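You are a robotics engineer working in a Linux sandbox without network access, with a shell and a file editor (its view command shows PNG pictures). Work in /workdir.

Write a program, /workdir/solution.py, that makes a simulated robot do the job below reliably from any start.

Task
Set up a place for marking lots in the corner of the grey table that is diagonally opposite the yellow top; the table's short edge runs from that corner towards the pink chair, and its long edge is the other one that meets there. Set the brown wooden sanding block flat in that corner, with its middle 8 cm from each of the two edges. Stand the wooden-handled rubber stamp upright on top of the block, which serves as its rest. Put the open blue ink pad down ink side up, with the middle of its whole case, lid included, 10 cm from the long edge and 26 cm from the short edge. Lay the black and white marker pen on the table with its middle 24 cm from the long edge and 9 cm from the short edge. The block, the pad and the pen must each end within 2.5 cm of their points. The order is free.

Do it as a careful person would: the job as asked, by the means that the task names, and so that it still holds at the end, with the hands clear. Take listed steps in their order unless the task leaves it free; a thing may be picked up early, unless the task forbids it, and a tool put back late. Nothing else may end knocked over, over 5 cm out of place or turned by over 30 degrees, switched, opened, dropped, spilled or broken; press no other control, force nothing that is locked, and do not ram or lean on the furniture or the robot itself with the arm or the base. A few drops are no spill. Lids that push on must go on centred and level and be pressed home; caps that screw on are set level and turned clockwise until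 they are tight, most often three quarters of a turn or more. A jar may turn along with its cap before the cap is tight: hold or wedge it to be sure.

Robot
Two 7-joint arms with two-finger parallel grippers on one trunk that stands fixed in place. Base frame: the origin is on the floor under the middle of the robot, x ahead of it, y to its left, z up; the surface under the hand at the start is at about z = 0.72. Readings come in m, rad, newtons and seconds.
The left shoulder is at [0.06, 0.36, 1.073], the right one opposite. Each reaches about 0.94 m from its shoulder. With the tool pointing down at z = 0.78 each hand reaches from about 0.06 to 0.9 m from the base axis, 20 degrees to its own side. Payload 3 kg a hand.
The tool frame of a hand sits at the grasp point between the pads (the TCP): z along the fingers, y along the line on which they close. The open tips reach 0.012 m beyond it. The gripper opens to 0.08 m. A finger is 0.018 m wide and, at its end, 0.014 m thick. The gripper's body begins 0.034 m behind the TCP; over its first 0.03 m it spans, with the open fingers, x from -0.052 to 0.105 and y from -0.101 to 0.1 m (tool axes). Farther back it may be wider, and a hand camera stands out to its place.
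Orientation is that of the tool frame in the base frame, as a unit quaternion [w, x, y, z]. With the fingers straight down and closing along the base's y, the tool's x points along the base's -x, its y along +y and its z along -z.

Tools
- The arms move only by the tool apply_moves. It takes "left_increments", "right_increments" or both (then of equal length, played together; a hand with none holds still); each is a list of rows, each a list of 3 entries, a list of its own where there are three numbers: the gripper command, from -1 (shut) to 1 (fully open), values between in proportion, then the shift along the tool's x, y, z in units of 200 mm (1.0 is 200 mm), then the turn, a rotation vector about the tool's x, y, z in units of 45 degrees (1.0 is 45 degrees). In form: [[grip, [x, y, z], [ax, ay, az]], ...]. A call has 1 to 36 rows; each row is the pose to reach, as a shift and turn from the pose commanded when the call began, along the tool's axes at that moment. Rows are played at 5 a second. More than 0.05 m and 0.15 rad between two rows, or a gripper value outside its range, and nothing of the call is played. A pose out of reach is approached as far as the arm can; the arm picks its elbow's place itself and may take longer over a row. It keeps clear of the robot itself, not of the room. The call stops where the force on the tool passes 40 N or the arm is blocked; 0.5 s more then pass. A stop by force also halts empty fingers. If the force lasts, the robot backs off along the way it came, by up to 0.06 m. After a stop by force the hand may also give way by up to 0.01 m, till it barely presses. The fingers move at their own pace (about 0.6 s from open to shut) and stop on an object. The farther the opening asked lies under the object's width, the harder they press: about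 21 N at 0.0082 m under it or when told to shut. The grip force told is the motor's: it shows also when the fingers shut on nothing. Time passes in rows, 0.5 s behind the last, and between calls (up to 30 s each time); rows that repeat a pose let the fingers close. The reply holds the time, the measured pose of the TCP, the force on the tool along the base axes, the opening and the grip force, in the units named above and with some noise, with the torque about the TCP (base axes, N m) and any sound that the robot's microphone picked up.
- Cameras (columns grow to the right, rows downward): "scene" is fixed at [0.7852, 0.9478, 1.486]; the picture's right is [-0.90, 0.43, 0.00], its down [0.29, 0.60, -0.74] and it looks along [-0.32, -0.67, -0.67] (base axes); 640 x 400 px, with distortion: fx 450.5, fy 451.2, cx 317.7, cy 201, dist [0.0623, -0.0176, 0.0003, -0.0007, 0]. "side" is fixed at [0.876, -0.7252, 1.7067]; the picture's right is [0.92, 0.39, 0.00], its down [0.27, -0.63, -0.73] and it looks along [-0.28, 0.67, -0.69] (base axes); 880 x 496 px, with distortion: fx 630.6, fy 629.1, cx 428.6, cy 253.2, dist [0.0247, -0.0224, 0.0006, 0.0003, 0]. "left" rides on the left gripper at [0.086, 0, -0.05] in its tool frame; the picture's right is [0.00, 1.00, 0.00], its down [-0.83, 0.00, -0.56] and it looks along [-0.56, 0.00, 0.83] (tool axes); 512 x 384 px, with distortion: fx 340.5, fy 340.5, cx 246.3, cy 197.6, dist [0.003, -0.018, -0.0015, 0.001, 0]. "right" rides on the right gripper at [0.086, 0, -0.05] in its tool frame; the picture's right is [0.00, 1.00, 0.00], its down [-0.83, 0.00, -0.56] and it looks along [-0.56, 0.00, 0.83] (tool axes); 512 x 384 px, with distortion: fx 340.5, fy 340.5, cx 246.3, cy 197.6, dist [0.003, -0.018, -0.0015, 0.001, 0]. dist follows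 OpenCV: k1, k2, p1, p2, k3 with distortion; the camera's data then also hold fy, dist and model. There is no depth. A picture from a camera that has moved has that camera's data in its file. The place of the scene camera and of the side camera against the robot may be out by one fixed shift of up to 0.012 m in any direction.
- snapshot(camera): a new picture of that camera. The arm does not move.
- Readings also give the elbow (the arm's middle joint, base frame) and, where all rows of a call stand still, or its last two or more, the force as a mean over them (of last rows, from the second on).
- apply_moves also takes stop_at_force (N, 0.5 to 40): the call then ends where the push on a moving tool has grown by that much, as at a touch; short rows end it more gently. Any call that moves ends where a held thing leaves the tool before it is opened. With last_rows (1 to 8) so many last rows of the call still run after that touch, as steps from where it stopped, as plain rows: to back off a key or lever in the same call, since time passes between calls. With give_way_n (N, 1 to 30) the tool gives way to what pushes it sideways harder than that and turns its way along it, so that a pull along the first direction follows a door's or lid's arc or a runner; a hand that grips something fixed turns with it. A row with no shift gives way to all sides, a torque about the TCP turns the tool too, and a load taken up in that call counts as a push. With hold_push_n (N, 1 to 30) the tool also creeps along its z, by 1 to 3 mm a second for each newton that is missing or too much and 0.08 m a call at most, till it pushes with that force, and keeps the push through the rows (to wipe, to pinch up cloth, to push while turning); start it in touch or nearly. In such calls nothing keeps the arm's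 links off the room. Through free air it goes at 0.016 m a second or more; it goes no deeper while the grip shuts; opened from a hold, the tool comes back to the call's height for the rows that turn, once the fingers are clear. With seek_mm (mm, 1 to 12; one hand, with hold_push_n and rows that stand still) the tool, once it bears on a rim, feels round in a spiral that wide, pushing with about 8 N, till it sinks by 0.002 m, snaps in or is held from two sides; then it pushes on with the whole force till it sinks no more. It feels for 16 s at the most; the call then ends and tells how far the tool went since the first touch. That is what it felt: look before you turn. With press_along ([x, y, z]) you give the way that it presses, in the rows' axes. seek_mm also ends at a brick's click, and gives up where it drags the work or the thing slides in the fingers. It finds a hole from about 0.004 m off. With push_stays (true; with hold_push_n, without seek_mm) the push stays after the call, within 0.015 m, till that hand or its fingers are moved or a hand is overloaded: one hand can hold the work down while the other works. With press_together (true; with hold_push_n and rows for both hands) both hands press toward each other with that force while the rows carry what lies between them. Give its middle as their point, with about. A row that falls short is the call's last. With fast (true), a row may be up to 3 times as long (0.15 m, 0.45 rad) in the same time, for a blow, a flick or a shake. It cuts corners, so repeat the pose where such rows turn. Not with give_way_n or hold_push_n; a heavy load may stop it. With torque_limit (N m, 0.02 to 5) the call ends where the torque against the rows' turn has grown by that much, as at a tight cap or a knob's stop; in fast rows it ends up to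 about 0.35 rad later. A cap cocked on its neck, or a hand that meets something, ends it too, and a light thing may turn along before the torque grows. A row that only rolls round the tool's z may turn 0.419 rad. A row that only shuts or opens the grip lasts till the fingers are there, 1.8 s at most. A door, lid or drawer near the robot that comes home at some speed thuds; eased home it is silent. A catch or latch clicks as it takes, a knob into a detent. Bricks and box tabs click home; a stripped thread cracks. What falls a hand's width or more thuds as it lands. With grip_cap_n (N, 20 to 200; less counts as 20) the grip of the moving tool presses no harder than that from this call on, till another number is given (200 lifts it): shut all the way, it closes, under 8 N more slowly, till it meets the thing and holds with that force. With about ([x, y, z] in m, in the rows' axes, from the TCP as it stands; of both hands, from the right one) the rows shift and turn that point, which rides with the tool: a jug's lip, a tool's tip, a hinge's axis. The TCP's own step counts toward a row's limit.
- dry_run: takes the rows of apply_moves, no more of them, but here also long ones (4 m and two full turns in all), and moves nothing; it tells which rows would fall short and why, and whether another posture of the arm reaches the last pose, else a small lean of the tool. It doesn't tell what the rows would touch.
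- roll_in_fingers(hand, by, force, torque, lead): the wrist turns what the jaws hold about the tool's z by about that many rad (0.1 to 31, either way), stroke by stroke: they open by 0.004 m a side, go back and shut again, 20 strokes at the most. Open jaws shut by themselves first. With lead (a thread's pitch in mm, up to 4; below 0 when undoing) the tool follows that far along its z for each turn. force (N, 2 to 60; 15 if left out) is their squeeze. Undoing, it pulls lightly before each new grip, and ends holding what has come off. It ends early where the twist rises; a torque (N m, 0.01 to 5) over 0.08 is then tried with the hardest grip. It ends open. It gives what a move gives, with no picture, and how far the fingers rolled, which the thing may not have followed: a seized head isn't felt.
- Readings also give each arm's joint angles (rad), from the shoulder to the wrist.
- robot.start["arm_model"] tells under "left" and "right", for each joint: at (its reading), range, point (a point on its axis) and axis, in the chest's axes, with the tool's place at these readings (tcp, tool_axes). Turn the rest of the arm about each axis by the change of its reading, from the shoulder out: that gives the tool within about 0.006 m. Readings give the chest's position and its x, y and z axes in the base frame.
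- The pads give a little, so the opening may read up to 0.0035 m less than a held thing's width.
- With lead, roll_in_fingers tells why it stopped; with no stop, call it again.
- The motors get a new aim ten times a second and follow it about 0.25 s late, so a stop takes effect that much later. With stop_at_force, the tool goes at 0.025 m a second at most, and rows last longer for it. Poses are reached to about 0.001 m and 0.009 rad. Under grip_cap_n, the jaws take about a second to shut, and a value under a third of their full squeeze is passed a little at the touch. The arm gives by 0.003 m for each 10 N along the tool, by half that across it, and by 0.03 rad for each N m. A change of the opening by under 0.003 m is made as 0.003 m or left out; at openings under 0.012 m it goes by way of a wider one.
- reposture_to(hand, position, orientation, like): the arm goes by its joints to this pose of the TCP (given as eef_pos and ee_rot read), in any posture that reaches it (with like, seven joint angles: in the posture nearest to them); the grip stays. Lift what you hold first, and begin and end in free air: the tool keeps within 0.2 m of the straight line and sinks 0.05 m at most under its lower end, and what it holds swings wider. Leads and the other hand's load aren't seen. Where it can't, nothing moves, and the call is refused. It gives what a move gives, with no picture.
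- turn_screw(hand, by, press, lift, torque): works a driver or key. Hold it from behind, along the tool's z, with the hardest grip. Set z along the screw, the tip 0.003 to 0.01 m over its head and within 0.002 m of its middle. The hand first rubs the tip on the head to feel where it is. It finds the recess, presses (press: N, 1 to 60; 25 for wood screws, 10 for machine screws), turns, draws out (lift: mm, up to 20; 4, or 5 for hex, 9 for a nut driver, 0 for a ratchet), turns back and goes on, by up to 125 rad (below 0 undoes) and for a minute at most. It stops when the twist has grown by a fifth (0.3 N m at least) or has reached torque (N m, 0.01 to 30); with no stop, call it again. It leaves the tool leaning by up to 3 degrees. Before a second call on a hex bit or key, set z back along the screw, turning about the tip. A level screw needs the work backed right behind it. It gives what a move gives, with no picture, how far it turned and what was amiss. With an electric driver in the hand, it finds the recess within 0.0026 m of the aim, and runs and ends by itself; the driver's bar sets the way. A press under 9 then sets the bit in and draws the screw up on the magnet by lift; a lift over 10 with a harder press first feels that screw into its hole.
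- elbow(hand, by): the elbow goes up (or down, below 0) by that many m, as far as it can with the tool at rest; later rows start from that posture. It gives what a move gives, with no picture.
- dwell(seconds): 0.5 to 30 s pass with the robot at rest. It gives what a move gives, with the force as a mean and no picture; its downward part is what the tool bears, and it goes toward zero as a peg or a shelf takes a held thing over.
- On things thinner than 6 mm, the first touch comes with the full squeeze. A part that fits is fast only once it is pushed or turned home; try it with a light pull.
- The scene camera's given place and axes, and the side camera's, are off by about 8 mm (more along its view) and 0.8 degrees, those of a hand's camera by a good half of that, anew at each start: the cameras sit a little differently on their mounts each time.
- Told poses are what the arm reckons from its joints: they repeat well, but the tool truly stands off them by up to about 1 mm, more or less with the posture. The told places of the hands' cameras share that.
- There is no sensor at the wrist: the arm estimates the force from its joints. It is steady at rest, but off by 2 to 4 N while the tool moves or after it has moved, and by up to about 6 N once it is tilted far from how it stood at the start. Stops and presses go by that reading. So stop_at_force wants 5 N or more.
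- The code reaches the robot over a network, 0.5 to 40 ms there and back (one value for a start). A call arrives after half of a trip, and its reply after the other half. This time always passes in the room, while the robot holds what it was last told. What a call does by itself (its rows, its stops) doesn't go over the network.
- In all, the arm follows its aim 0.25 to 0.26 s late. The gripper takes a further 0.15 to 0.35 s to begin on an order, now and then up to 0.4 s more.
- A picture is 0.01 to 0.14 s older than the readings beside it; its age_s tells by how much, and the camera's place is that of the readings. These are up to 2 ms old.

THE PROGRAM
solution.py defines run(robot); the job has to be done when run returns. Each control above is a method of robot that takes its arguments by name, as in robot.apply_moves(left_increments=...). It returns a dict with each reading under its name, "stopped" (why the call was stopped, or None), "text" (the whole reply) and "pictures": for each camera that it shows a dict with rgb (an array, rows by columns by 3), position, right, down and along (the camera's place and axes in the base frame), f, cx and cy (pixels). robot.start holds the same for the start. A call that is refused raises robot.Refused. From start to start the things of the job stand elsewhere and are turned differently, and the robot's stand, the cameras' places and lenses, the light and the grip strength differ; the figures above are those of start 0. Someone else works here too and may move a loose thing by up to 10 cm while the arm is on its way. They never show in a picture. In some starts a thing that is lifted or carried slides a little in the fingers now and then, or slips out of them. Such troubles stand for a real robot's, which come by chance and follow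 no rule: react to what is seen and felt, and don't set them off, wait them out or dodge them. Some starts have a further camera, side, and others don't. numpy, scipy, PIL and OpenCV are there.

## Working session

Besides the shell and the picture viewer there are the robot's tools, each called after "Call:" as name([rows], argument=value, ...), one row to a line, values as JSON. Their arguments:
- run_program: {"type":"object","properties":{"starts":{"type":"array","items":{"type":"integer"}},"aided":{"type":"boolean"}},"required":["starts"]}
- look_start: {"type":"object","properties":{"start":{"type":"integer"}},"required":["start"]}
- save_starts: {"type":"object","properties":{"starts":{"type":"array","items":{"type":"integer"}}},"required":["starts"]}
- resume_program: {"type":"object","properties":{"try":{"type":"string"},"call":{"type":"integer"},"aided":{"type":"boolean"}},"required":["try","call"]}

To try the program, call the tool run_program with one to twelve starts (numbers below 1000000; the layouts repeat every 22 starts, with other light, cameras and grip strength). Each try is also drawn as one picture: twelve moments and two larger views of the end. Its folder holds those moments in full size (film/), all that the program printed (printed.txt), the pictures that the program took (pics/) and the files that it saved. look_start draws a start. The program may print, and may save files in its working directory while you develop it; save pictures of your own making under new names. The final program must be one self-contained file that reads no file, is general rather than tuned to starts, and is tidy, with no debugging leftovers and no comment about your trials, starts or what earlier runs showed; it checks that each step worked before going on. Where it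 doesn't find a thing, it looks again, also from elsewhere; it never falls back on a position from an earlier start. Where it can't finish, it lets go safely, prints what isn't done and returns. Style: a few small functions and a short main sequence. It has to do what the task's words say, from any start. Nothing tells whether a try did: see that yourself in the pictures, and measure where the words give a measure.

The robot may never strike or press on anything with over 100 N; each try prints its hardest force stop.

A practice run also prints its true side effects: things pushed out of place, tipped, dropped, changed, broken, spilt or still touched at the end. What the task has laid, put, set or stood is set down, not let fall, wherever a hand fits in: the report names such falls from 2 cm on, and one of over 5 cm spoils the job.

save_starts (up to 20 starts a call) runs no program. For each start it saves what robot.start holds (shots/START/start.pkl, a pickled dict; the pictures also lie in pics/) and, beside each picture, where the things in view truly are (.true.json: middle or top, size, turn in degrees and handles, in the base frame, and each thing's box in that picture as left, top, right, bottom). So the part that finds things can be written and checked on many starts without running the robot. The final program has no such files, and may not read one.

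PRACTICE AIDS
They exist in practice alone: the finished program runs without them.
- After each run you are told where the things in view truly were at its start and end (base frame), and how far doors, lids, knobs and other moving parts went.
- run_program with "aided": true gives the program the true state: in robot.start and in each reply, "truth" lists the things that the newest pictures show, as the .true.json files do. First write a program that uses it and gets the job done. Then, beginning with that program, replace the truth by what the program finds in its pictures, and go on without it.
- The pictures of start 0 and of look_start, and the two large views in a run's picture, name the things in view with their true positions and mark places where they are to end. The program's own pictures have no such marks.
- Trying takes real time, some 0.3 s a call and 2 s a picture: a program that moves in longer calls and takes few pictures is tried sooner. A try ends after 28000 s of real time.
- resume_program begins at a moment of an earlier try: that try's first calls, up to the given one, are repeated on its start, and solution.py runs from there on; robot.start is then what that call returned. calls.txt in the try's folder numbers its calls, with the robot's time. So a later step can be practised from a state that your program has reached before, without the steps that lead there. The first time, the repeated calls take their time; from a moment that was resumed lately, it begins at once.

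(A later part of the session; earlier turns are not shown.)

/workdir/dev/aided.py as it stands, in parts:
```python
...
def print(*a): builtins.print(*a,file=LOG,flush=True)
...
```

View /workdir/tmp/a.png

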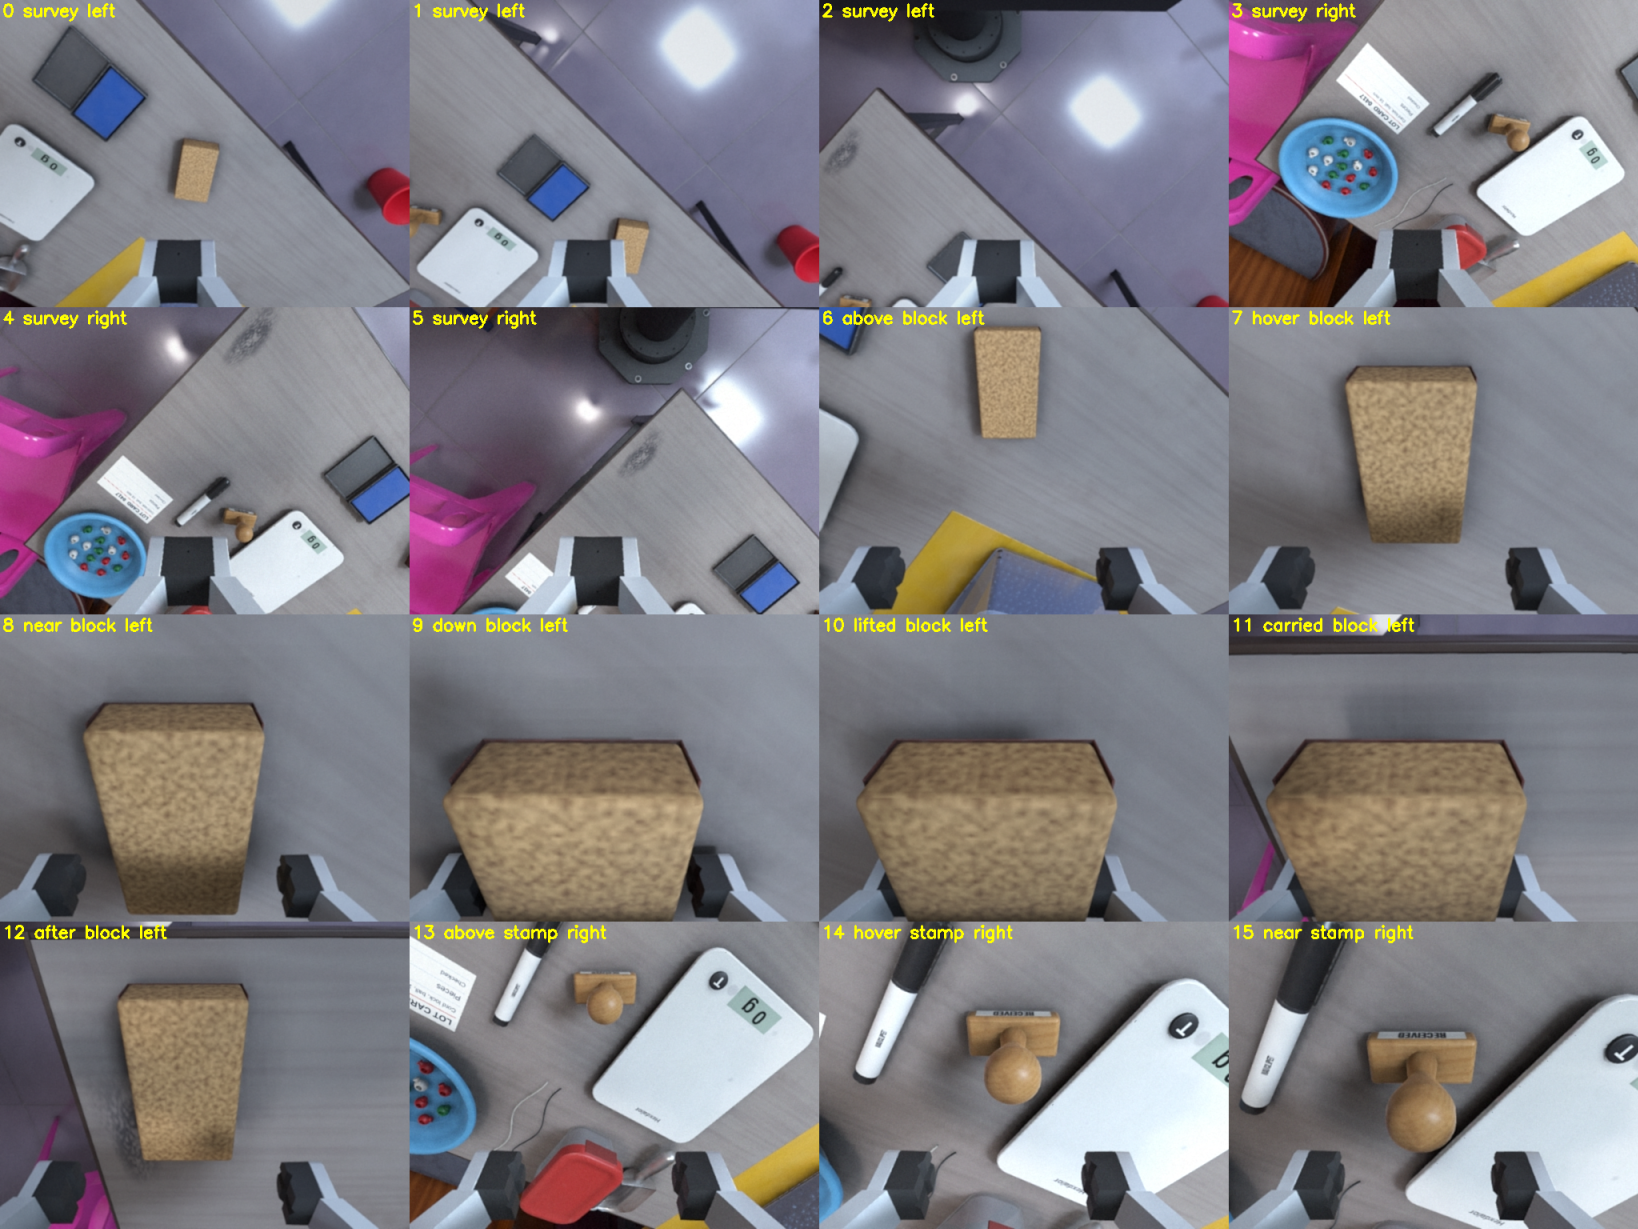

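```bash
cd /workdir && df -h . | tail -1; cat > dev/layouts.py <<'EOF'
import json,glob,numpy as np,pickle
N={"sanding block": "block", "rubber stamp": "stamp", "ink pad": "pad", "marker pen": "pen"}
def layout(s):
    T={}
    for f in glob.glob(f'shots/{s}/pics/*.true.json'):
        for t in json.load(open(f))['things']:
            if t['name'] in N: T[N[t['name']]]=np.array([*t['centre'][:2],0.72,np.radians(t['yaw'])])
            if t['name']=='work table':
                h=np.radians(t['yaw']+180); R=np.array([[np.cos(h),-np.sin(h)],[np.sin(h),np.cos(h)]])
                T['corner']=np.array(t['top'][:2])-R@[0.3675,0.61]; T['heading']=h; T['R']=R
    return T
if __name__=='__main__':
  for s in range(22):
    T=layout(s); st=pickle.load(open(f'shots/{s}/start.pkl','rb'))
    o=f"{s:2d} c={T['corner'].round(2)}"
    for n in N.values():
        if n in T:
            uv=(T[n][:2]-T['corner'])@T['R']
            o+=f" |{n[:3]} ({T[n][0]:.2f},{T[n][1]:5.2f}) uv({uv[0]:.2f},{uv[1]:.2f}) {np.degrees(T[n][3]):4.0f}"
        else: o+=f" |{n} ?"
    print(o, np.round(st['left_eef_pos'],2), np.round(st['right_eef_pos'],2))
EOF
python3 dev/layouts.py
```

```text
/dev/vda        252G  2.0G   80G   3% /
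 0 c=[ 0.28 -0.02] |blo (0.84, 0.44) uv(0.07,0.72)  170 |sta (0.66,-0.15) uv(0.36,0.18) -138 |pad (0.68, 0.10) uv(0.20,0.37)  135 |pen (0.50,-0.24) uv(0.31,0.01)  135 [0.33 0.68 0.97] [ 0.56 -0.11  1.04]
 1 c=[ 0.28 -0.02] |blo (0.83, 0.32) uv(0.15,0.63)  170 |sta (0.73,-0.13) uv(0.40,0.24)  125 |pad (0.65, 0.12) uv(0.16,0.37)  135 |pen (0.53,-0.24) uv(0.33,0.02)  135 [0.6  0.34 0.99] [ 0.48 -0.2   0.96]
 2 c=[ 0.24 -0.06] |blo (0.85, 0.38) uv(0.13,0.74)  170 |sta (0.58,-0.03) uv(0.22,0.26)  -48 |pad (0.65, 0.17) uv(0.13,0.45)  135 |pen (0.72,-0.18) uv(0.43,0.25)  135 [0.33 0.68 0.98] [ 0.58 -0.21  0.99]
 3 c=[ 0.24 -0.06] |blo (0.80, 0.35) uv(0.11,0.68)  170 |sta (0.64,-0.18) uv(0.37,0.19)  -54 |pad (0.59, 0.04) uv(0.18,0.32)  135 |pen (0.72,-0.19) uv(0.43,0.25)  135 [0.61 0.31 0.97] [ 0.53 -0.21  0.98]
 4 c=[ 0.24 -0.06] |blo (0.73, 0.26) uv(0.12,0.58)  170 |sta (0.53,-0.27) uv(0.36,0.06)  -92 |pad (0.57, 0.15) uv(0.09,0.38)  135 |pen (0.68,-0.17) uv(0.39,0.23)  135 [0.62 0.31 0.98] [ 0.61 -0.21  0.96]
 5 c=[ 0.28 -0.09] |blo (0.95, 0.36) uv(0.16,0.80)  170 |sta (0.60,-0.34) uv(0.40,0.05) -108 |pad (0.55, 0.11) uv(0.05,0.34)  135 |pen (0.66,-0.19) uv(0.35,0.20)  135 [0.62 0.29 1.01] [ 0.56 -0.17  1.04]
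 6 c=[ 0.2  -0.09] |blo (0.75, 0.27) uv(0.13,0.64)  170 |sta (0.49,-0.32) uv(0.36,0.04)  124 |pad (0.65, 0.09) uv(0.19,0.45)  135 |pen (0.67,-0.25) uv(0.44,0.22)  135 [0.58 0.21 1.02] [ 0.62 -0.3   0.96]
 7 c=[ 0.24 -0.06] |blo (0.79, 0.31) uv(0.13,0.65)  170 |sta (0.72,-0.18) uv(0.42,0.25) -146 |pad (0.88, 0.14) uv(0.31,0.59)  135 |pen (0.49,-0.27) uv(0.33,0.02)  135 [0.51 0.23 1.  ] [ 0.62 -0.21  1.01]
 8 c=[ 0.31 -0.06] |blo (0.91, 0.33) uv(0.15,0.70)  170 |sta (0.66,-0.02) uv(0.22,0.28)  -93 |pad (0.74, 0.28) uv(0.07,0.54)  135 |pen (0.70,-0.19) uv(0.37,0.18)  135 [0.56 0.24 1.03] [ 0.53 -0.17  1.  ]
 9 c=[ 0.31 -0.06] |blo (0.83, 0.27) uv(0.13,0.60)  170 |sta (0.76,-0.13) uv(0.37,0.26) -101 |pad (0.68, 0.11) uv(0.15,0.38)  135 |pen (0.73,-0.20) uv(0.40,0.19)  135 [0.64 0.23 1.04] [ 0.58 -0.28  1.02]
10 c=[ 0.24 -0.06] |blo (0.93, 0.36) uv(0.19,0.78)  170 |sta (0.61,-0.22) uv(0.37,0.15)  -42 |pad (0.60, 0.17) uv(0.10,0.41)  135 |pen (0.61,-0.07) uv(0.27,0.25)  135 [0.34 0.67 0.96] [ 0.64 -0.21  0.99]
11 c=[ 0.28 -0.02] |blo (0.89, 0.23) uv(0.26,0.61)  170 |sta (0.62,-0.04) uv(0.25,0.23) -107 |pad (0.61, 0.16) uv(0.11,0.36)  135 |pen (0.71,-0.22) uv(0.44,0.17)  135 [0.51 0.29 1.  ] [ 0.51 -0.18  1.02]
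12 c=[ 0.24 -0.06] |blo (0.92, 0.36) uv(0.18,0.77)  170 |sta (0.65,-0.14) uv(0.35,0.23)  -59 |pad (0.56, 0.17) uv(0.06,0.39)  135 |pen (0.61,-0.18) uv(0.35,0.17)  135 [0.34 0.67 0.95] [ 0.54 -0.15  0.99]
13 c=[ 0.2  -0.09] |blo (0.90, 0.29) uv(0.22,0.76)  170 |sta (0.59,-0.21) uv(0.36,0.19)  -72 |pad (0.57, 0.07) uv(0.14,0.37)  135 |pen (0.66,-0.16) uv(0.37,0.27)  135 [0.59 0.29 1.  ] [ 0.56 -0.22  1.01]
14 c=[ 0.28 -0.09] |blo (0.91, 0.37) uv(0.12,0.77)  170 |sta (0.61,-0.06) uv(0.21,0.26) -127 |pad (0.62, 0.09) uv(0.12,0.37)  135 |pen (0.68,-0.19) uv(0.35,0.22)  135 [0.43 0.75 0.94] [ 0.56 -0.24  1.  ]
15 c=[ 0.31 -0.06] |blo (0.83, 0.35) uv(0.08,0.65)  170 |sta (0.69, 0.00) uv(0.22,0.31)  -68 |pad (0.79, 0.19) uv(0.17,0.51)  135 |pen (0.60,-0.13) uv(0.25,0.15)  135 [0.43 0.3  0.96] [ 0.61 -0.2   1.  ]
16 c=[ 0.24 -0.06] |blo (0.92, 0.40) uv(0.16,0.80)  170 |sta (0.71,-0.22) uv(0.45,0.21)  137 |pad (0.57, 0.19) uv(0.06,0.41)  135 |pen (0.45,-0.03) uv(0.13,0.16)  135 [0.56 0.36 0.97] [ 0.52 -0.12  0.95]
17 c=[ 0.31 -0.06] |blo (0.87, 0.37) uv(0.09,0.70)  170 |sta (0.63,-0.24) uv(0.36,0.09) -121 |pad (0.68, 0.15) uv(0.11,0.41)  135 |pen (0.72,-0.17) uv(0.37,0.21)  135 [0.55 0.32 1.03] [ 0.56 -0.16  1.  ]
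18 c=[ 0.24 -0.06] |blo (0.86, 0.26) uv(0.22,0.66)  170 |sta (0.60,-0.07) uv(0.26,0.24) -104 |pad (0.59, 0.23) uv(0.05,0.45)  135 |pen (0.76,-0.16) uv(0.44,0.29)  135 [0.35 0.67 0.98] [ 0.57 -0.25  0.94]
19 c=[ 0.21 -0.37] |blo (0.37, 0.42) uv(0.16,0.79) -145 |sta (0.62,-0.30) uv(0.41,0.07)   86 |pad (0.26,-0.03) uv(0.05,0.34) -180 |pen (0.54,-0.19) uv(0.32,0.18) -180 [0.62 0.18 1.03] [ 0.61 -0.34  0.94]
20 c=[ 0.24 -0.06] |blo (0.93, 0.34) uv(0.20,0.77)  170 |sta (0.63,-0.22) uv(0.39,0.16)   73 |pad (0.82, 0.18) uv(0.24,0.58)  135 |pen (0.63, 0.11) uv(0.16,0.39)  135 [0.59 0.36 1.04] [ 0.55 -0.19  0.95]
21 c=[ 0.28 -0.02] |blo (0.85, 0.33) uv(0.16,0.66)  170 |sta (0.65,-0.03) uv(0.27,0.26)  -26 |pad (0.70, 0.20) uv(0.15,0.46)  135 |pen (0.48,-0.15) uv(0.23,0.05)  135 [0.33 0.68 0.94] [ 0.61 -0.11  0.95]
```

```bash
cd /workdir && cp dev/aided.py dev/aided_v1.py && cat > dev/motion.py <<'EOF'
import itertools
from collections import namedtuple

import cv2
import numpy as np
from scipy.spatial.transform import Rotation

TABLE_Z = 0.72
TRAVEL_Z = 0.96
UP = np.array([0, 0, 1.0, 0, 0])
SIZE = {"block": (0.11, 0.062, 0.03), "stamp": (0.062, 0.032, 0.078), "pad": (0.11, 0.144, 0.016), "pen": (0.135, 0.02, 0.018)}
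GOAL = {"block": (0.08, 0.08), "pad": (0.10, 0.26), "pen": (0.24, 0.09)}
CELL = 0.004


def wrap(angle, period=2 * np.pi):
    return (angle + period / 2) % period - period / 2


def carried(points, place):
    """Points given in the frame of a place [x, y, z, yaw], in the base frame."""
    return Rotation.from_rotvec([0, 0, place[3]]).apply(points) + place[:3]


def attitude(pose):
    return Rotation.from_euler("ZY", np.stack([pose[..., 3], np.pi + pose[..., 4]], -1))


def polyline(stops, step, turn=0.12):
    parts = []
    for a, b in zip(stops, stops[1:]):
        count = int(max(np.linalg.norm(b[:3] - a[:3]) / step, np.abs(b[3:] - a[3:]).sum() / turn)) + 1
        parts.append(np.linspace(a, b, count + 1)[1:])
    return np.vstack(parts)


def lattice(low, high, step=0.01):
    axes = [np.linspace(a, b, int(np.ceil((b - a) / step)) + 1) for a, b in zip(low, high)]
    return np.stack(np.meshgrid(*axes), -1).reshape(-1, len(axes))


class Arm:
    def __init__(self, robot, name, side):
        self.robot, self.name, self.side = robot, name, side
        self.state, self.opening = robot.start, 0.08
        self.shoulder = np.array([0.06, 0.36 * side, 1.073])

    def read(self, key):
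        return self.state[f"{self.name}_{key}"]

    def rotation(self):
        return Rotation.from_quat(np.roll(self.read("ee_rot"), -1))

    def pose(self):
        m = self.rotation().as_matrix()
        return self.unwound(np.array([*self.read("eef_pos"), np.arctan2(-m[0, 1], m[1, 1]), np.arctan2(m[2, 0], -m[2, 2])]))

    def polar(self, pose):
        x, y = pose[:2] - self.shoulder[:2]
        return np.array([np.hypot(x, y), np.arctan2(y, x), *pose[2:]])

    def cartesian(self, polar):
        return np.array([*(self.shoulder[:2] + polar[0] * np.array([np.cos(polar[1]), np.sin(polar[1])])), *polar[2:]])

    def twist(self, pose):
        return pose[3] - self.polar(pose)[1] + self.side * np.pi / 4

    def unwound(self, pose):
        twist = self.twist(pose)
        return pose + [0, 0, 0, wrap(twist) - twist, 0]

    def stretch(self, pose):
        axis, span = attitude(pose).apply([0, 0, 1]), pose[:3] - self.shoulder
        return np.hypot(span @ axis - 0.207, np.linalg.norm(np.cross(span, axis)) - 0.088)

    def reaches(self, pose):
        return 0.205 < self.stretch(pose) < 0.712 and abs(self.twist(pose)) < 2.65

    def rows(self, poses):
        poses, back = np.array(poses), self.rotation().inv()
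        shifts = back.apply(poses[:, :3] - self.read("eef_pos")) / 0.2
        turns = (back * attitude(poses)).as_rotvec()
        for last, turn in zip(turns, turns[1:]):
            if np.linalg.norm(turn - last) > np.pi:
                turn *= 1 - 2 * np.pi / np.linalg.norm(turn)
        rows = [[self.opening / 0.04 - 1, s.tolist(), t.tolist()] for s, t in zip(shifts, turns / (np.pi / 4))]
        return {f"{self.name}_increments": rows}

    def can_follow(self, stops):
        r = self.robot.dry_run(**self.rows(polyline([self.pose(), *stops], 0.5, 1.0)))
        if "every row is in reach" not in r: log("   dry:", self.name, r["text"][:260])
        return "every row is in reach" in r

    def move(self, *stops, step=0.04, **limits):
        path = polyline([self.pose(), *stops], step)
        for part in np.array_split(path, (len(path) + 34) // 35):
            self.state = self.robot.apply_moves(**self.rows([*part, part[-1]]), **limits)
            ELBOWS.append((self.name, *self.read("elbow"), *self.read("eef_pos")))
            if self.state["stopped"]:
                if "changed by as much" not in self.state["stopped"]: log("   stopped:", self.name, self.read("eef_pos"), self.read("grip_width"), self.state["stopped"][:150], self.state["clock"])
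                return False
        e = np.linalg.norm(self.pose()[:3] - path[-1][:3])
        if e > 0.004: log("   short by", round(e, 4), self.state["text"][-300:])
        return e < 0.008

    def arc(self, pose):
        """The way to a pose high over the table, round the shoulder so that the elbow stays in front."""
        start = self.pose()
        start[2] = max(start[2], TRAVEL_Z)
        return [self.cartesian(p) for p in np.linspace(self.polar(start), self.polar(pose), 5)]

    def travel(self, pose):
        return self.move(*self.arc(pose))

    def park(self):
        return self.travel(self.cartesian([0.52, 0.9 * self.side, 1.02, 0, 0]))

    def lower(self, pose):
        for _ in range(2):
            if self.move(pose, step=0.005 if self.pose()[2] - pose[2] < 0.15 else 0.01, stop_at_force=7):
                break
        return self.pose()[2] - pose[2]

    def grip(self, opening):
        self.opening = opening
        self.state = self.robot.apply_moves(**self.rows([self.pose()] * 2))
        return self.read("grip_width")


def high(pose):
    return np.array([*pose[:2], TRAVEL_Z, *pose[3:]])


Grip = namedtuple("Grip", "at turn tilt opening width spare cost")


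def grips(name):
    for tilt in np.radians([0, -12, -20, 15, 30, 40]):
        tips = 0.012 * np.cos(tilt) + 0.009 * abs(np.sin(tilt))
        if name == "stamp":
            for turn in np.arange(12) * np.pi / 6:
                yield Grip((0, 0, 0.052), turn, tilt, 0.06, 0.03, 0.008, 4 * abs(tilt))
            continue
        for turn, x in itertools.product([0, np.pi], np.linspace(-0.045, 0.045, 7)):
            cost = 4 * abs(tilt) + 60 * abs(x)
            if name == "block":
                yield Grip((x, 0, tips + 0.005), turn, tilt, 0.08, 0.062, 0.014, cost)
            if name == "pen":
                yield Grip((x + 0.005, 0, tips + 0.002), turn, tilt, 0.036, 0.017, 0.005, cost)
            if name == "pad":
                yield Grip((x, -0.0355, tips + 0.005), turn, tilt, 0.08, 0.073, 0.007, cost)
            if name == "pad" and tilt == 0 and abs(x) < 0.04:
                yield Grip((x, 0.071, tips + 0.005), turn, tilt, 0.024, 0.003, 0.002, cost + 5)


def hand_at(place, grip):
    return np.array([*carried(grip.at, place), place[3] + grip.turn, grip.tilt])


def underside(name):
    length, width, _ = SIZE[name]
    return lattice([-length / 2, -width / 2, 0], [length / 2, width / 2, 0])


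def hand_points(grip, opening):
    """Underside of the fingers and of the gripper's body, in the frame of the thing held."""
    finger = lattice([-0.009, opening / 2, 0.012], [0.009, opening / 2 + 0.015, 0.012])
    body = lattice([-0.052, -0.1, -0.034], [0.105, 0.1, -0.034], 0.015)
    turn = attitude(hand_at(np.zeros(4), grip))
    return turn.apply(np.vstack([finger, finger * [1, -1, 1]])) + grip.at, turn.apply(body) + grip.at


class Relief:
    def __init__(self, things, clutter):
        self.clutter = clutter
        self.heights = np.zeros((400, 400), np.float32)
        for name, place in things.items():
            length, width, height = SIZE[name]
            boxes = [(length, width, 0.02), (0.032, 0.032, height)] if name == "stamp" else [SIZE[name]]
            for length, width, height in boxes:
                cells = self.cells(carried(lattice([-length / 2, -width / 2, 0], [length / 2, width / 2, 0], CELL / 2), place))
                self.heights[cells] = np.maximum(self.heights[cells], place[2] + height - TABLE_Z)
        self.heights = cv2.dilate(self.heights, np.ones((3, 3)))
        self.rough = cv2.dilate(np.maximum(self.heights, 0.02 * clutter).astype(np.float32), np.ones((5, 5)))

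    @staticmethod
    def cells(points):
        return tuple(np.clip((points[..., :2] - [-0.2, -0.8]) / CELL, 0, 399).astype(int).T)

    def gap(self, points):
        return (points[:, 2] - TABLE_Z - self.heights[self.cells(points)]).min()

    def cluttered(self, points):
        return self.clutter[self.cells(points)].mean()

    def lift(self, points):
        below = self.rough[self.cells(points)]
        return (TABLE_Z + below + np.where(below > 0, 0.026, 0.016) - points[:, 2]).max()


def route(name, grip, start, end, relief, vias):
    points = np.vstack([underside(name), hand_points(grip, grip.width)[1]])
    options = []
    for via in [(start[:2] + end[:2]) / 2, *vias]:
        before, after = np.linalg.norm(via - start[:2]), np.linalg.norm(via - end[:2])
        middle = start + (end - start) * before / (before + after + 1e-9)
        middle[:2] = via
        places = np.vstack([start, polyline([start, middle, end], 0.022, 0.11)])
        z = np.array([p[2] + relief.lift(carried(points, p)) for p in places])
        z = np.maximum(z, np.maximum(np.r_[z[1:], end[2] + 0.016], np.r_[start[2] + 0.016, z[:-1]]))
        places[:, 2] = np.minimum(np.maximum.accumulate(z), np.maximum.accumulate(z[::-1])[::-1])
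        options.append(((places[:, 2] - TABLE_Z).sum(), len(options), places))
    return np.array([hand_at(p, grip) for p in min(options)[2]])


Plan = namedtuple("Plan", "name arm grip way put")


def plan_move(arms, name, goals, things, clutter, vias, failed):
    start = things[name]
    relief = Relief({n: p for n, p in things.items() if n != name}, clutter)
    options = []
    goals = [g for g in goals if relief.gap(carried(underside(name), g)) > -0.006]
    for grip in grips(name):
        fingers, body = hand_points(grip, grip.opening)

        def trouble(place):
            if min(relief.gap(carried(fingers, place)) + 0.003, relief.gap(carried(body, place)) - 0.006) < 0:
                return np.inf
            return 3 * relief.cluttered(carried(fingers, place)) + relief.cluttered(carried(body, place))

        for arm in arms:
            pick = arm.unwound(hand_at(start, grip))
            if not (arm.reaches(pick) and arm.reaches(high(pick))):
                continue
            base = grip.cost + trouble(start) + sum(2 for p in failed if np.abs(p - pick).max() < 0.02) + 0.15 * abs(pick[3])
            for goal in goals:
                put = arm.unwound(hand_at(goal, grip))
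                if arm.reaches(put) and arm.reaches(high(put)):
                    folded = max(0, 0.35 - min(arm.stretch(high(pick)), arm.stretch(high(put))))
                    cost = base + trouble(goal) + 0.3 * abs(put[3] - pick[3]) + 0.15 * abs(put[3]) + 10 * folded + abs(pick[1] - arm.shoulder[1])
                    options.append((cost, len(options), arm, grip, pick, put, goal))
    for cost, _, arm, grip, pick, put, goal in sorted(options)[:15]:
        if cost == np.inf:
            break
        way = route(name, grip, np.r_[start[:3], pick[3] - grip.turn], np.r_[goal[:3], put[3] - grip.turn], relief, vias)
        if arm.can_follow([*arm.arc(high(pick)), pick, *way[::4], put, high(put)]):
            log("plan", name, arm.name, "cost %.2f" % cost, np.round(grip.at, 3), "tilt", np.degrees(grip.tilt).round(), pick.round(3), put.round(3), "lift %.3f" % (way[:, 2].max() - pick[2]), len(way))
            return Plan(name, arm, grip, way, put)
EOF
cat > dev/aided_main.py <<'EOF'

import pickle
LOGF = open("log.txt", "w")
ELBOWS, SHOTS = [], []
def log(*a): print(*a, file=LOGF, flush=True)
NAMES = {"sanding block": "block", "rubber stamp": "stamp", "ink pad": "pad", "marker pen": "pen"}


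class Job:
    def __init__(self, robot):
        self.robot = robot
        self.arms = [Arm(robot, "left", 1), Arm(robot, "right", -1)]
        self.things, self.failed = {}, []
        self.clutter = np.zeros((400, 400), np.float32)

    def look(self, arm, tag):
        r = self.robot.snapshot(camera=arm.name)
        SHOTS.append(dict(tag=tag, arm=arm.name, pic=dict(r["pictures"][arm.name]), truth=r["truth"], pose=arm.pose(), width=arm.read("grip_width")))
        for t in r["truth"]:
            if t["name"] in NAMES:
                n = NAMES[t["name"]]
                new = np.array([*t["centre"][:2], t["foot_top_z"][0], np.radians(t["yaw"])])
                if n in self.things and (np.linalg.norm(new - self.things[n]) > 0.004 and np.linalg.norm(new[:3] - self.goals(n)[0][:3]) > 0.004 or t["tilt"] > 3):
                    log("   seen", tag, n, self.things[n].round(3), "->", new.round(3), "tilt", t["tilt"], arm.state["clock"])
                self.things[n] = new
            if t["name"] == "work table":
                heading = np.radians(t["yaw"] + 180)
                self.table = np.r_[carried([-0.3675, -0.61, 0], np.r_[t["top"], heading]), heading]
            if t["name"] == "kitchen scale":
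                self.clutter[Relief.cells(carried(lattice([-t["size"][0]/2, -t["size"][1]/2, 0], [t["size"][0]/2, t["size"][1]/2, 0], 0.002), np.r_[t["centre"], np.radians(t["yaw"])]))] = 1

    def survey(self):
        for arm in self.arms:
            arm.opening = 0
            for x, y, z, tilt in [(0.66, 0.27, 1.08, 5), (0.55, 0.22, 1.12, 15), (0.44, 0.18, 1.12, 25)]:
                arm.travel(np.array([x, y * arm.side, z, 0, np.radians(tilt)]))
                self.look(arm, "survey")
            arm.park()

    def goals(self, name):
        if name == "stamp":
            return [self.things["block"] + [0, 0, 0.03, k * np.pi] for k in range(2)]
        return [np.r_[carried([*GOAL[name], 0], self.table), self.table[3] + k * np.pi / 2] for k in range(4)]

    def done(self, name):
        return np.linalg.norm(self.things[name][:3] - self.goals(name)[0][:3]) < 0.015

    def transfer(self, name, arm, grip, way, put):
        arm.opening = grip.opening
        before = self.things[name].copy()
        pick = arm.unwound(hand_at(before, grip))
        arm.travel(high(pick))
        self.look(arm, "above " + name)
        for tag, h in (("hover ", 0.075), ("near ", SIZE[name][2] - grip.at[2] + 0.022), ("down ", 0)):
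            if np.linalg.norm(self.things[name] - before) > 0.004: return
            left = arm.lower(pick + h * UP)
            self.look(arm, tag + name)
        if left > grip.spare: self.failed.append(pick); log("   blocked", left); return
        if np.linalg.norm(self.things[name] - before) > 0.004: return
        width = arm.grip(0)
        log("   left %.4f width %.4f" % (left, width), arm.state["clock"])
        if abs(width - grip.width) < 0.006:
            ok = arm.move(way[0], step=0.012) and arm.move(*way[1:], step=0.025)
            log("   carried", ok, arm.read("grip_width"), arm.state["clock"])
            if ok:
                left = arm.lower(put - 0.006 * UP)
                log("   set down at %.4f" % (left - 0.006))
        arm.grip(grip.opening)
        arm.move(arm.pose() + 0.075 * UP, step=0.02)
        self.look(arm, "after " + name)


def run(robot):
    job = Job(robot)
    for arm in job.arms:
        arm.park()
    job.survey()
    vias = carried(lattice([0.08, 0.1, 0], [0.4, 0.66, 0], 0.08), job.table)[:, :2]
    for _ in range(10):
        todo = [n for n in SIZE if not job.done(n)]
        if not todo:
            break
        for name in todo:
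            if name == "stamp" and "block" in todo:
                continue
            plan = plan_move(job.arms, name, job.goals(name), job.things, job.clutter, vias, job.failed)
            if plan:
                job.transfer(*plan)
                plan.arm.park()
                break
            log("no plan for", name)
        else:
            break
    job.survey()
    print("RESULT", [n for n in SIZE if not job.done(n)])
    log("elbow", np.round(min(e[1:] for e in ELBOWS if e[0] == "right"), 2))
    pickle.dump(SHOTS, open("log.pkl", "wb"))
EOF
cat dev/motion.py dev/aided_main.py > solution.py && python3 -c "import ast;ast.parse(open('solution.py').read())"
```

```text
(no output)
```

Call:
run_program(starts=[7,19,20], aided=true)

```text
start 7: the program ran to its end; ended at 200 s after 102 calls; force stops 0; side effects: none; picture: runs/009_start7/film.png
truly, at the start (base frame, m): sanding block middle [0.794, 0.313, 0.735], turned 170.0 degrees; work table top [0.932, 0.115, 0.72], turned 135.0 degrees; ink pad middle [0.875, 0.141, 0.728], turned 135.0 degrees; marker pen middle [0.492, -0.273, 0.729], turned 135.0 degrees; rubber stamp middle [0.72, -0.177, 0.759], turned -146.0 degrees; lot card middle [0.636, -0.332, 0.72], turned -135.0 degrees; kitchen scale tare button middle [0.699, -0.021, 0.739], slid to -0.0 (shut 0.0, open 0.002); red cord lock plunger middle [0.736, -0.368, 0.73], slid to -0.0 (shut 0.0, open 0.003); cord lock middle [0.743, -0.365, 0.73], turned -157.0 degrees; cord lock middle [0.718, -0.392, 0.73], turned -119.0 degrees; white cord lock plunger middle [0.714, -0.399, 0.73], slid to -0.0 (shut 0.0, open 0.003); red cord lock plunger middle [0.773, -0.361, 0.73], slid to -0.0 (shut 0.0, open 0.003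); cord lock middle [0.78, -0.361, 0.73], turned 176.0 degrees; white cord lock plunger middle [0.758, -0.387, 0.73], slid to -0.0 (shut 0.0, open 0.003); cord lock middle [0.766, -0.387, 0.73], turned -176.0 degrees; cord lock middle [0.741, -0.407, 0.73], turned -83.0 degrees
truly, at the end (base frame, m): sanding block middle [0.355, -0.058, 0.735], turned 135.0 degrees; work table top [0.932, 0.115, 0.72], turned 135.0 degrees; ink pad middle [0.496, 0.057, 0.728], turned 135.0 degrees; marker pen middle [0.475, -0.161, 0.729], turned 135.0 degrees; rubber stamp middle [0.356, -0.058, 0.789], turned 135.0 degrees
truly, parts that move: kitchen scale tare button slides from 0 (shut) to 2 (open) mm: -0 at the start, -0 to -0 on the way, -0 at the end; red cord lock plunger slides from 0 (shut) to 3 (open) mm: -0 at the start, -0 to -0 on the way, -0 at the end; white cord lock plunger slides from 0 (shut) to 3 (open) mm: -0 at the start, -0 to -0 on the way, -0 at the end; green cord lock plunger slides from 0 (shut) to 3 (open) mm: -0 at the start, -0 to -0 on the way, -0 at the end
RESULT []

start 19: the program ran to its end; ended at 200 s after 104 calls; force stops 0; side effects: none; picture: runs/009_start19/film.png
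truly, at the start (base frame, m): sanding block middle [0.367, 0.425, 0.735], turned -145.0 degrees; work table top [0.578, 0.24, 0.72], turned -180.0 degrees; ink pad middle [0.26, -0.031, 0.728], turned -180.0 degrees; marker pen middle [0.535, -0.189, 0.729], turned -180.0 degrees; rubber stamp middle [0.619, -0.299, 0.759], turned 86.0 degrees; lot card middle [0.685, -0.285, 0.72], turned -90.0 degrees; white cord lock plunger middle [0.787, -0.277, 0.73], slid to -0.0 (shut 0.0, open 0.003); cord lock middle [0.785, -0.27, 0.73], turned -74.0 degrees; red cord lock plunger middle [0.781, -0.24, 0.73], slid to -0.0 (shut 0.0, open 0.003); cord lock middle [0.809, -0.298, 0.73], turned -20.0 degrees; cord lock middle [0.784, -0.233, 0.73], turned -112.0 degrees; cord lock middle [0.812, -0.264, 0.73], turned -38.0 degrees; green cord lock plunger middle [0.817, -0.268, 0.73], slid to -0.0 (shut 0.0, open 0.003); white cord lock plunger middle [0.81, -0.238, 0.73], slid to -0.0 (shut 0.0, open 0.003); cord lock middle [0.815, -0.232, 0.73], turned -131.0 degrees; red cord lock plunger middle [0.801, -0.209, 0.73], slid to -0.0 (shut 0.0, open 0.003)
truly, at the end (base frame, m): sanding block middle [0.29, -0.292, 0.735], turned -180.0 degrees; work table top [0.578, 0.24, 0.72], turned -180.0 degrees; ink pad middle [0.311, -0.11, 0.728], turned -180.0 degrees; marker pen middle [0.45, -0.279, 0.729], turned -180.0 degrees; rubber stamp middle [0.29, -0.292, 0.789], turned 0.0 degrees
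truly, parts that move: white cord lock plunger slides from 0 (shut) to 3 (open) mm: -0 at the start, -0 to -0 on the way, -0 at the end; red cord lock plunger slides from 0 (shut) to 3 (open) mm: -0 at the start, -0 to -0 on the way, -0 at the end; green cord lock plunger slides from 0 (shut) to 3 (open) mm: -0 at the start, -0 to -0 on the way, -0 at the end; kitchen scale tare button slides from 0 (shut) to 2 (open) mm: -0 at the start, -0 to -0 on the way, -0 at the end
RESULT []

start 20: the program ran to its end; ended at 287 s after 150 calls; force stops 0; side effects: none; picture: runs/009_start20/film.png
truly, at the start (base frame, m): sanding block middle [0.926, 0.344, 0.735], turned 170.0 degrees; work table top [0.932, 0.115, 0.72], turned 135.0 degrees; ink pad middle [0.824, 0.182, 0.728], turned 135.0 degrees; marker pen middle [0.629, 0.107, 0.729], turned 135.0 degrees; rubber stamp middle [0.632, -0.216, 0.759], turned 73.0 degrees; lot card middle [0.636, -0.332, 0.72], turned -135.0 degrees; kitchen scale tare button middle [0.699, -0.021, 0.739], slid to -0.0 (shut 0.0, open 0.002); red cord lock plunger middle [0.736, -0.368, 0.73], slid to -0.0 (shut 0.0, open 0.003); cord lock middle [0.743, -0.365, 0.73], turned -157.0 degrees; cord lock middle [0.718, -0.392, 0.73], turned -119.0 degrees; white cord lock plunger middle [0.714, -0.399, 0.73], slid to -0.0 (shut 0.0, open 0.003); red cord lock plunger middle [0.773, -0.361, 0.73], slid to -0.0 (shut 0.0, open 0.003); cord lock middle [0.78, -0.361, 0.73], turned 176.0 degrees; white cord lock plunger middle [0.758, -0.387, 0.73], slid to -0.0 (shut 0.0, open 0.003); cord lock middle [0.741, -0.407, 0.73], turned -83.0 degrees; kitchen scale middle [0.799, -0.042, 0.729], turned -135.0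 degrees
truly, at the end (base frame, m): sanding block middle [0.353, -0.054, 0.735], turned -134.0 degrees; work table top [0.932, 0.115, 0.72], turned 135.0 degrees; ink pad middle [0.496, 0.056, 0.728], turned 135.0 degrees; marker pen middle [0.476, -0.162, 0.729], turned 136.0 degrees; rubber stamp middle [0.353, -0.053, 0.789], turned 47.0 degrees
truly, parts that move: kitchen scale tare button slides from 0 (shut) to 2 (open) mm: -0 at the start, -0 to -0 on the way, -0 at the end; red cord lock plunger slides from 0 (shut) to 3 (open) mm: -0 at the start, -0 to -0 on the way, -0 at the end; white cord lock plunger slides from 0 (shut) to 3 (open) mm: -0 at the start, -0 to -0 on the way, -0 at the end; green cord lock plunger slides from 0 (shut) to 3 (open) mm: -0 at the start, -0 to -0 on the way, -0 at the end
RESULT []
```

```bash
cd /workdir && for s in 7 19 20; do echo == $s; cut -c1-200 runs/009_start$s/log.txt; done
```

```text
== 7
plan block left cost 0.37 [0.    0.    0.017] tilt 0.0 [ 0.794  0.313  0.737 -0.175  0.   ] [ 0.354 -0.056  0.737 -0.785  0.   ] lift 0.016 28
   left 0.0000 width 0.0620 52.8
   carried True 0.062 60.1
   set down at -0.0004
plan stamp right cost 0.84 [0.    0.    0.052] tilt 0.0 [ 0.72  -0.177  0.772  0.593  0.   ] [ 0.355 -0.058  0.802 -0.785  0.   ] lift 0.056 21
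   left -0.0005 width 0.0300 89.0
   carried True 0.03 95.0
   set down at -0.0031
plan pad left cost 4.52 [ 0.045 -0.036  0.019] tilt -20.0 [ 0.868  0.198  0.739 -0.785 -0.349] [ 0.489  0.114  0.739 -0.785 -0.349] lift 0.016 24
   left -0.0006 width 0.0755 125.5
   carried True 0.0755 132.0
   set down at -0.0009
plan pen right cost 0.33 [0.005 0.    0.014] tilt 0.0 [ 0.488 -0.269  0.734 -0.785  0.   ] [ 0.471 -0.159  0.734 -0.785  0.   ] lift 0.028 7
   left 0.0005 width 0.0160 160.2
   carried True 0.016 163.2
   set down at 0.0001
   stopped: right [0.4233, -0.7066, 1.0308] 0.0 stopped in row 19 (right hand): the arm was blocked (forearm on something outside); the commanded pose is now the measured one 200.1
elbow [-0.02 -0.56  1.31  0.42 -0.71  1.03]
== 19
plan block left cost 1.39 [0.    0.    0.017] tilt 0.0 [0.367 0.425 0.737 0.611 0.   ] [ 0.29  -0.29   0.737  0.     0.   ] lift 0.042 35
   left -0.0008 width 0.0619 51.2
   carried True 0.0619 61.0
   set down at -0.0012
plan stamp right cost 2.95 [0.    0.    0.052] tilt 15.0 [ 0.619 -0.299  0.772  1.501  0.262] [ 0.29  -0.292  0.802  0.     0.262] lift 0.056 18
   left -0.0006 width 0.0296 92.1
   carried True 0.0296 99.2
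   set down at -0.0016
plan pad left cost 0.52 [ 0.    -0.036  0.017] tilt 0.0 [0.26  0.004 0.737 0.    0.   ] [ 0.31  -0.074  0.737  0.     0.   ] lift 0.016 6
   left -0.0005 width 0.0751 128.4
   carried True 0.0751 131.3
   set down at -0.0003
plan pen right cost 0.47 [0.005 0.    0.014] tilt 0.0 [ 0.53  -0.189  0.734  0.     0.   ] [ 0.445 -0.28   0.734  0.     0.   ] lift 0.016 7
   left -0.0001 width 0.0156 161.6
   carried True 0.0156 164.6
   set down at -0.0002
elbow [-0.06 -0.14  1.29  0.29 -0.29  0.88]
== 20
plan block left cost 3.64 [0.03  0.    0.019] tilt -20.0 [ 0.896  0.349  0.739 -0.175 -0.349] [ 0.333 -0.078  0.739  0.785 -0.349] lift 0.044 35
   left 0.0004 width 0.0621 50.7
   carried True 0.0621 60.7
   set down at 0.0000
plan stamp right cost 0.38 [0.    0.    0.052] tilt 0.0 [ 0.632 -0.216  0.772  0.227  0.   ] [ 0.355 -0.056  0.802 -0.262  0.   ] lift 0.056 16
   left -0.0009 width 0.0297 89.5
   stopped: right [0.4006, -0.0842, 0.8269] 0.0 stopped in row 14 (right hand): the held thing left the tool; the commanded pose is now the measured one 93.7
   carried False 0.0 93.7
   seen after stamp stamp [ 0.632 -0.216  0.72   1.274] -> [ 0.394 -0.071  0.718  0.908] tilt 48 96.7
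plan stamp right cost 0.41 [0.    0.    0.052] tilt 0.0 [ 0.394 -0.071  0.77  -0.14   0.   ] [ 0.354 -0.056  0.802 -0.262  0.   ] lift 0.058 5
   seen above stamp stamp [ 0.394 -0.071  0.718  0.908] -> [ 0.394 -0.071  0.718  0.908] tilt 48 107.5
   seen hover stamp stamp [ 0.394 -0.071  0.718  0.908] -> [ 0.394 -0.071  0.718  0.908] tilt 48 113.1
   seen near stamp stamp [ 0.394 -0.071  0.718  0.908] -> [ 0.394 -0.071  0.718  0.908] tilt 48 115.0
   seen down stamp stamp [ 0.394 -0.071  0.718  0.908] -> [ 0.394 -0.071  0.718  0.908] tilt 48 117.8
   left -0.0004 width 0.0281 119.1
   stopped: right [0.3938, -0.0708, 0.8287] 0.0 stopped in row 6 (right hand): the held thing left the tool; the commanded pose is now the measured one 120.6
   carried False 0.0 120.6
   seen after stamp stamp [ 0.394 -0.071  0.718  0.908] -> [ 0.4   -0.089  0.72   0.977] tilt 0 123.6
plan stamp right cost 0.38 [0.    0.    0.052] tilt 0.0 [ 0.4   -0.089  0.772 -0.07   0.   ] [ 0.353 -0.054  0.802 -0.244  0.   ] lift 0.056 5
   left -0.0004 width 0.0297 146.0
   carried True 0.0297 149.4
   set down at -0.0019
plan pad left cost 1.23 [ 0.    -0.036  0.019] tilt -12.0 [ 0.849  0.207  0.739 -0.785 -0.209] [ 0.52   0.082  0.739 -0.785 -0.209] lift 0.044 21
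   left 0.0003 width 0.0753 179.5
   carried True 0.0753 185.7
   set down at 0.0003
plan pen left cost 0.49 [0.005 0.    0.014] tilt 0.0 [ 0.625  0.111  0.734 -0.785  0.   ] [ 0.471 -0.159  0.734 -0.785  0.   ] lift 0.046 20
   left -0.0001 width 0.0159 215.0
   short by 0.1669 ght_gripper_force: 0.0
right_joint angles: [0.089, -0.04, -0.986, 2.238, -0.04, 0.925, -0.871]
right_elbow: [0.0991, -0.4262, 1.3911]
left joints allow a turn about the tool's z of: [4.014, -1.571]
chest position: [-0.0001, -0.0, 1.073]
chest axes: [[1.0, 0.0, 0.0], [0.0, 1.0, 0.0], [0.0, 0.0, 1.0]]
   carried False 0.0159 218.9
   seen after pen pen [0.629 0.107 0.72  2.356] -> [ 0.603 -0.056  0.72   2.356] tilt 0 221.8
plan pen right cost 0.59 [0.005 0.    0.014] tilt 0.0 [ 0.599 -0.052  0.734 -0.785  0.   ] [ 0.471 -0.159  0.734 -0.785  0.   ] lift 0.016 9
   left -0.0005 width 0.0159 247.7
   carried True 0.0159 251.1
   set down at -0.0006
   stopped: right [0.4217, -0.7075, 1.0309] 0.0 stopped in row 19 (right hand): the arm was blocked (forearm on something outside); the commanded pose is now the measured one 287.3
elbow [-0.02 -0.58  1.3   0.42 -0.71  1.03]
```

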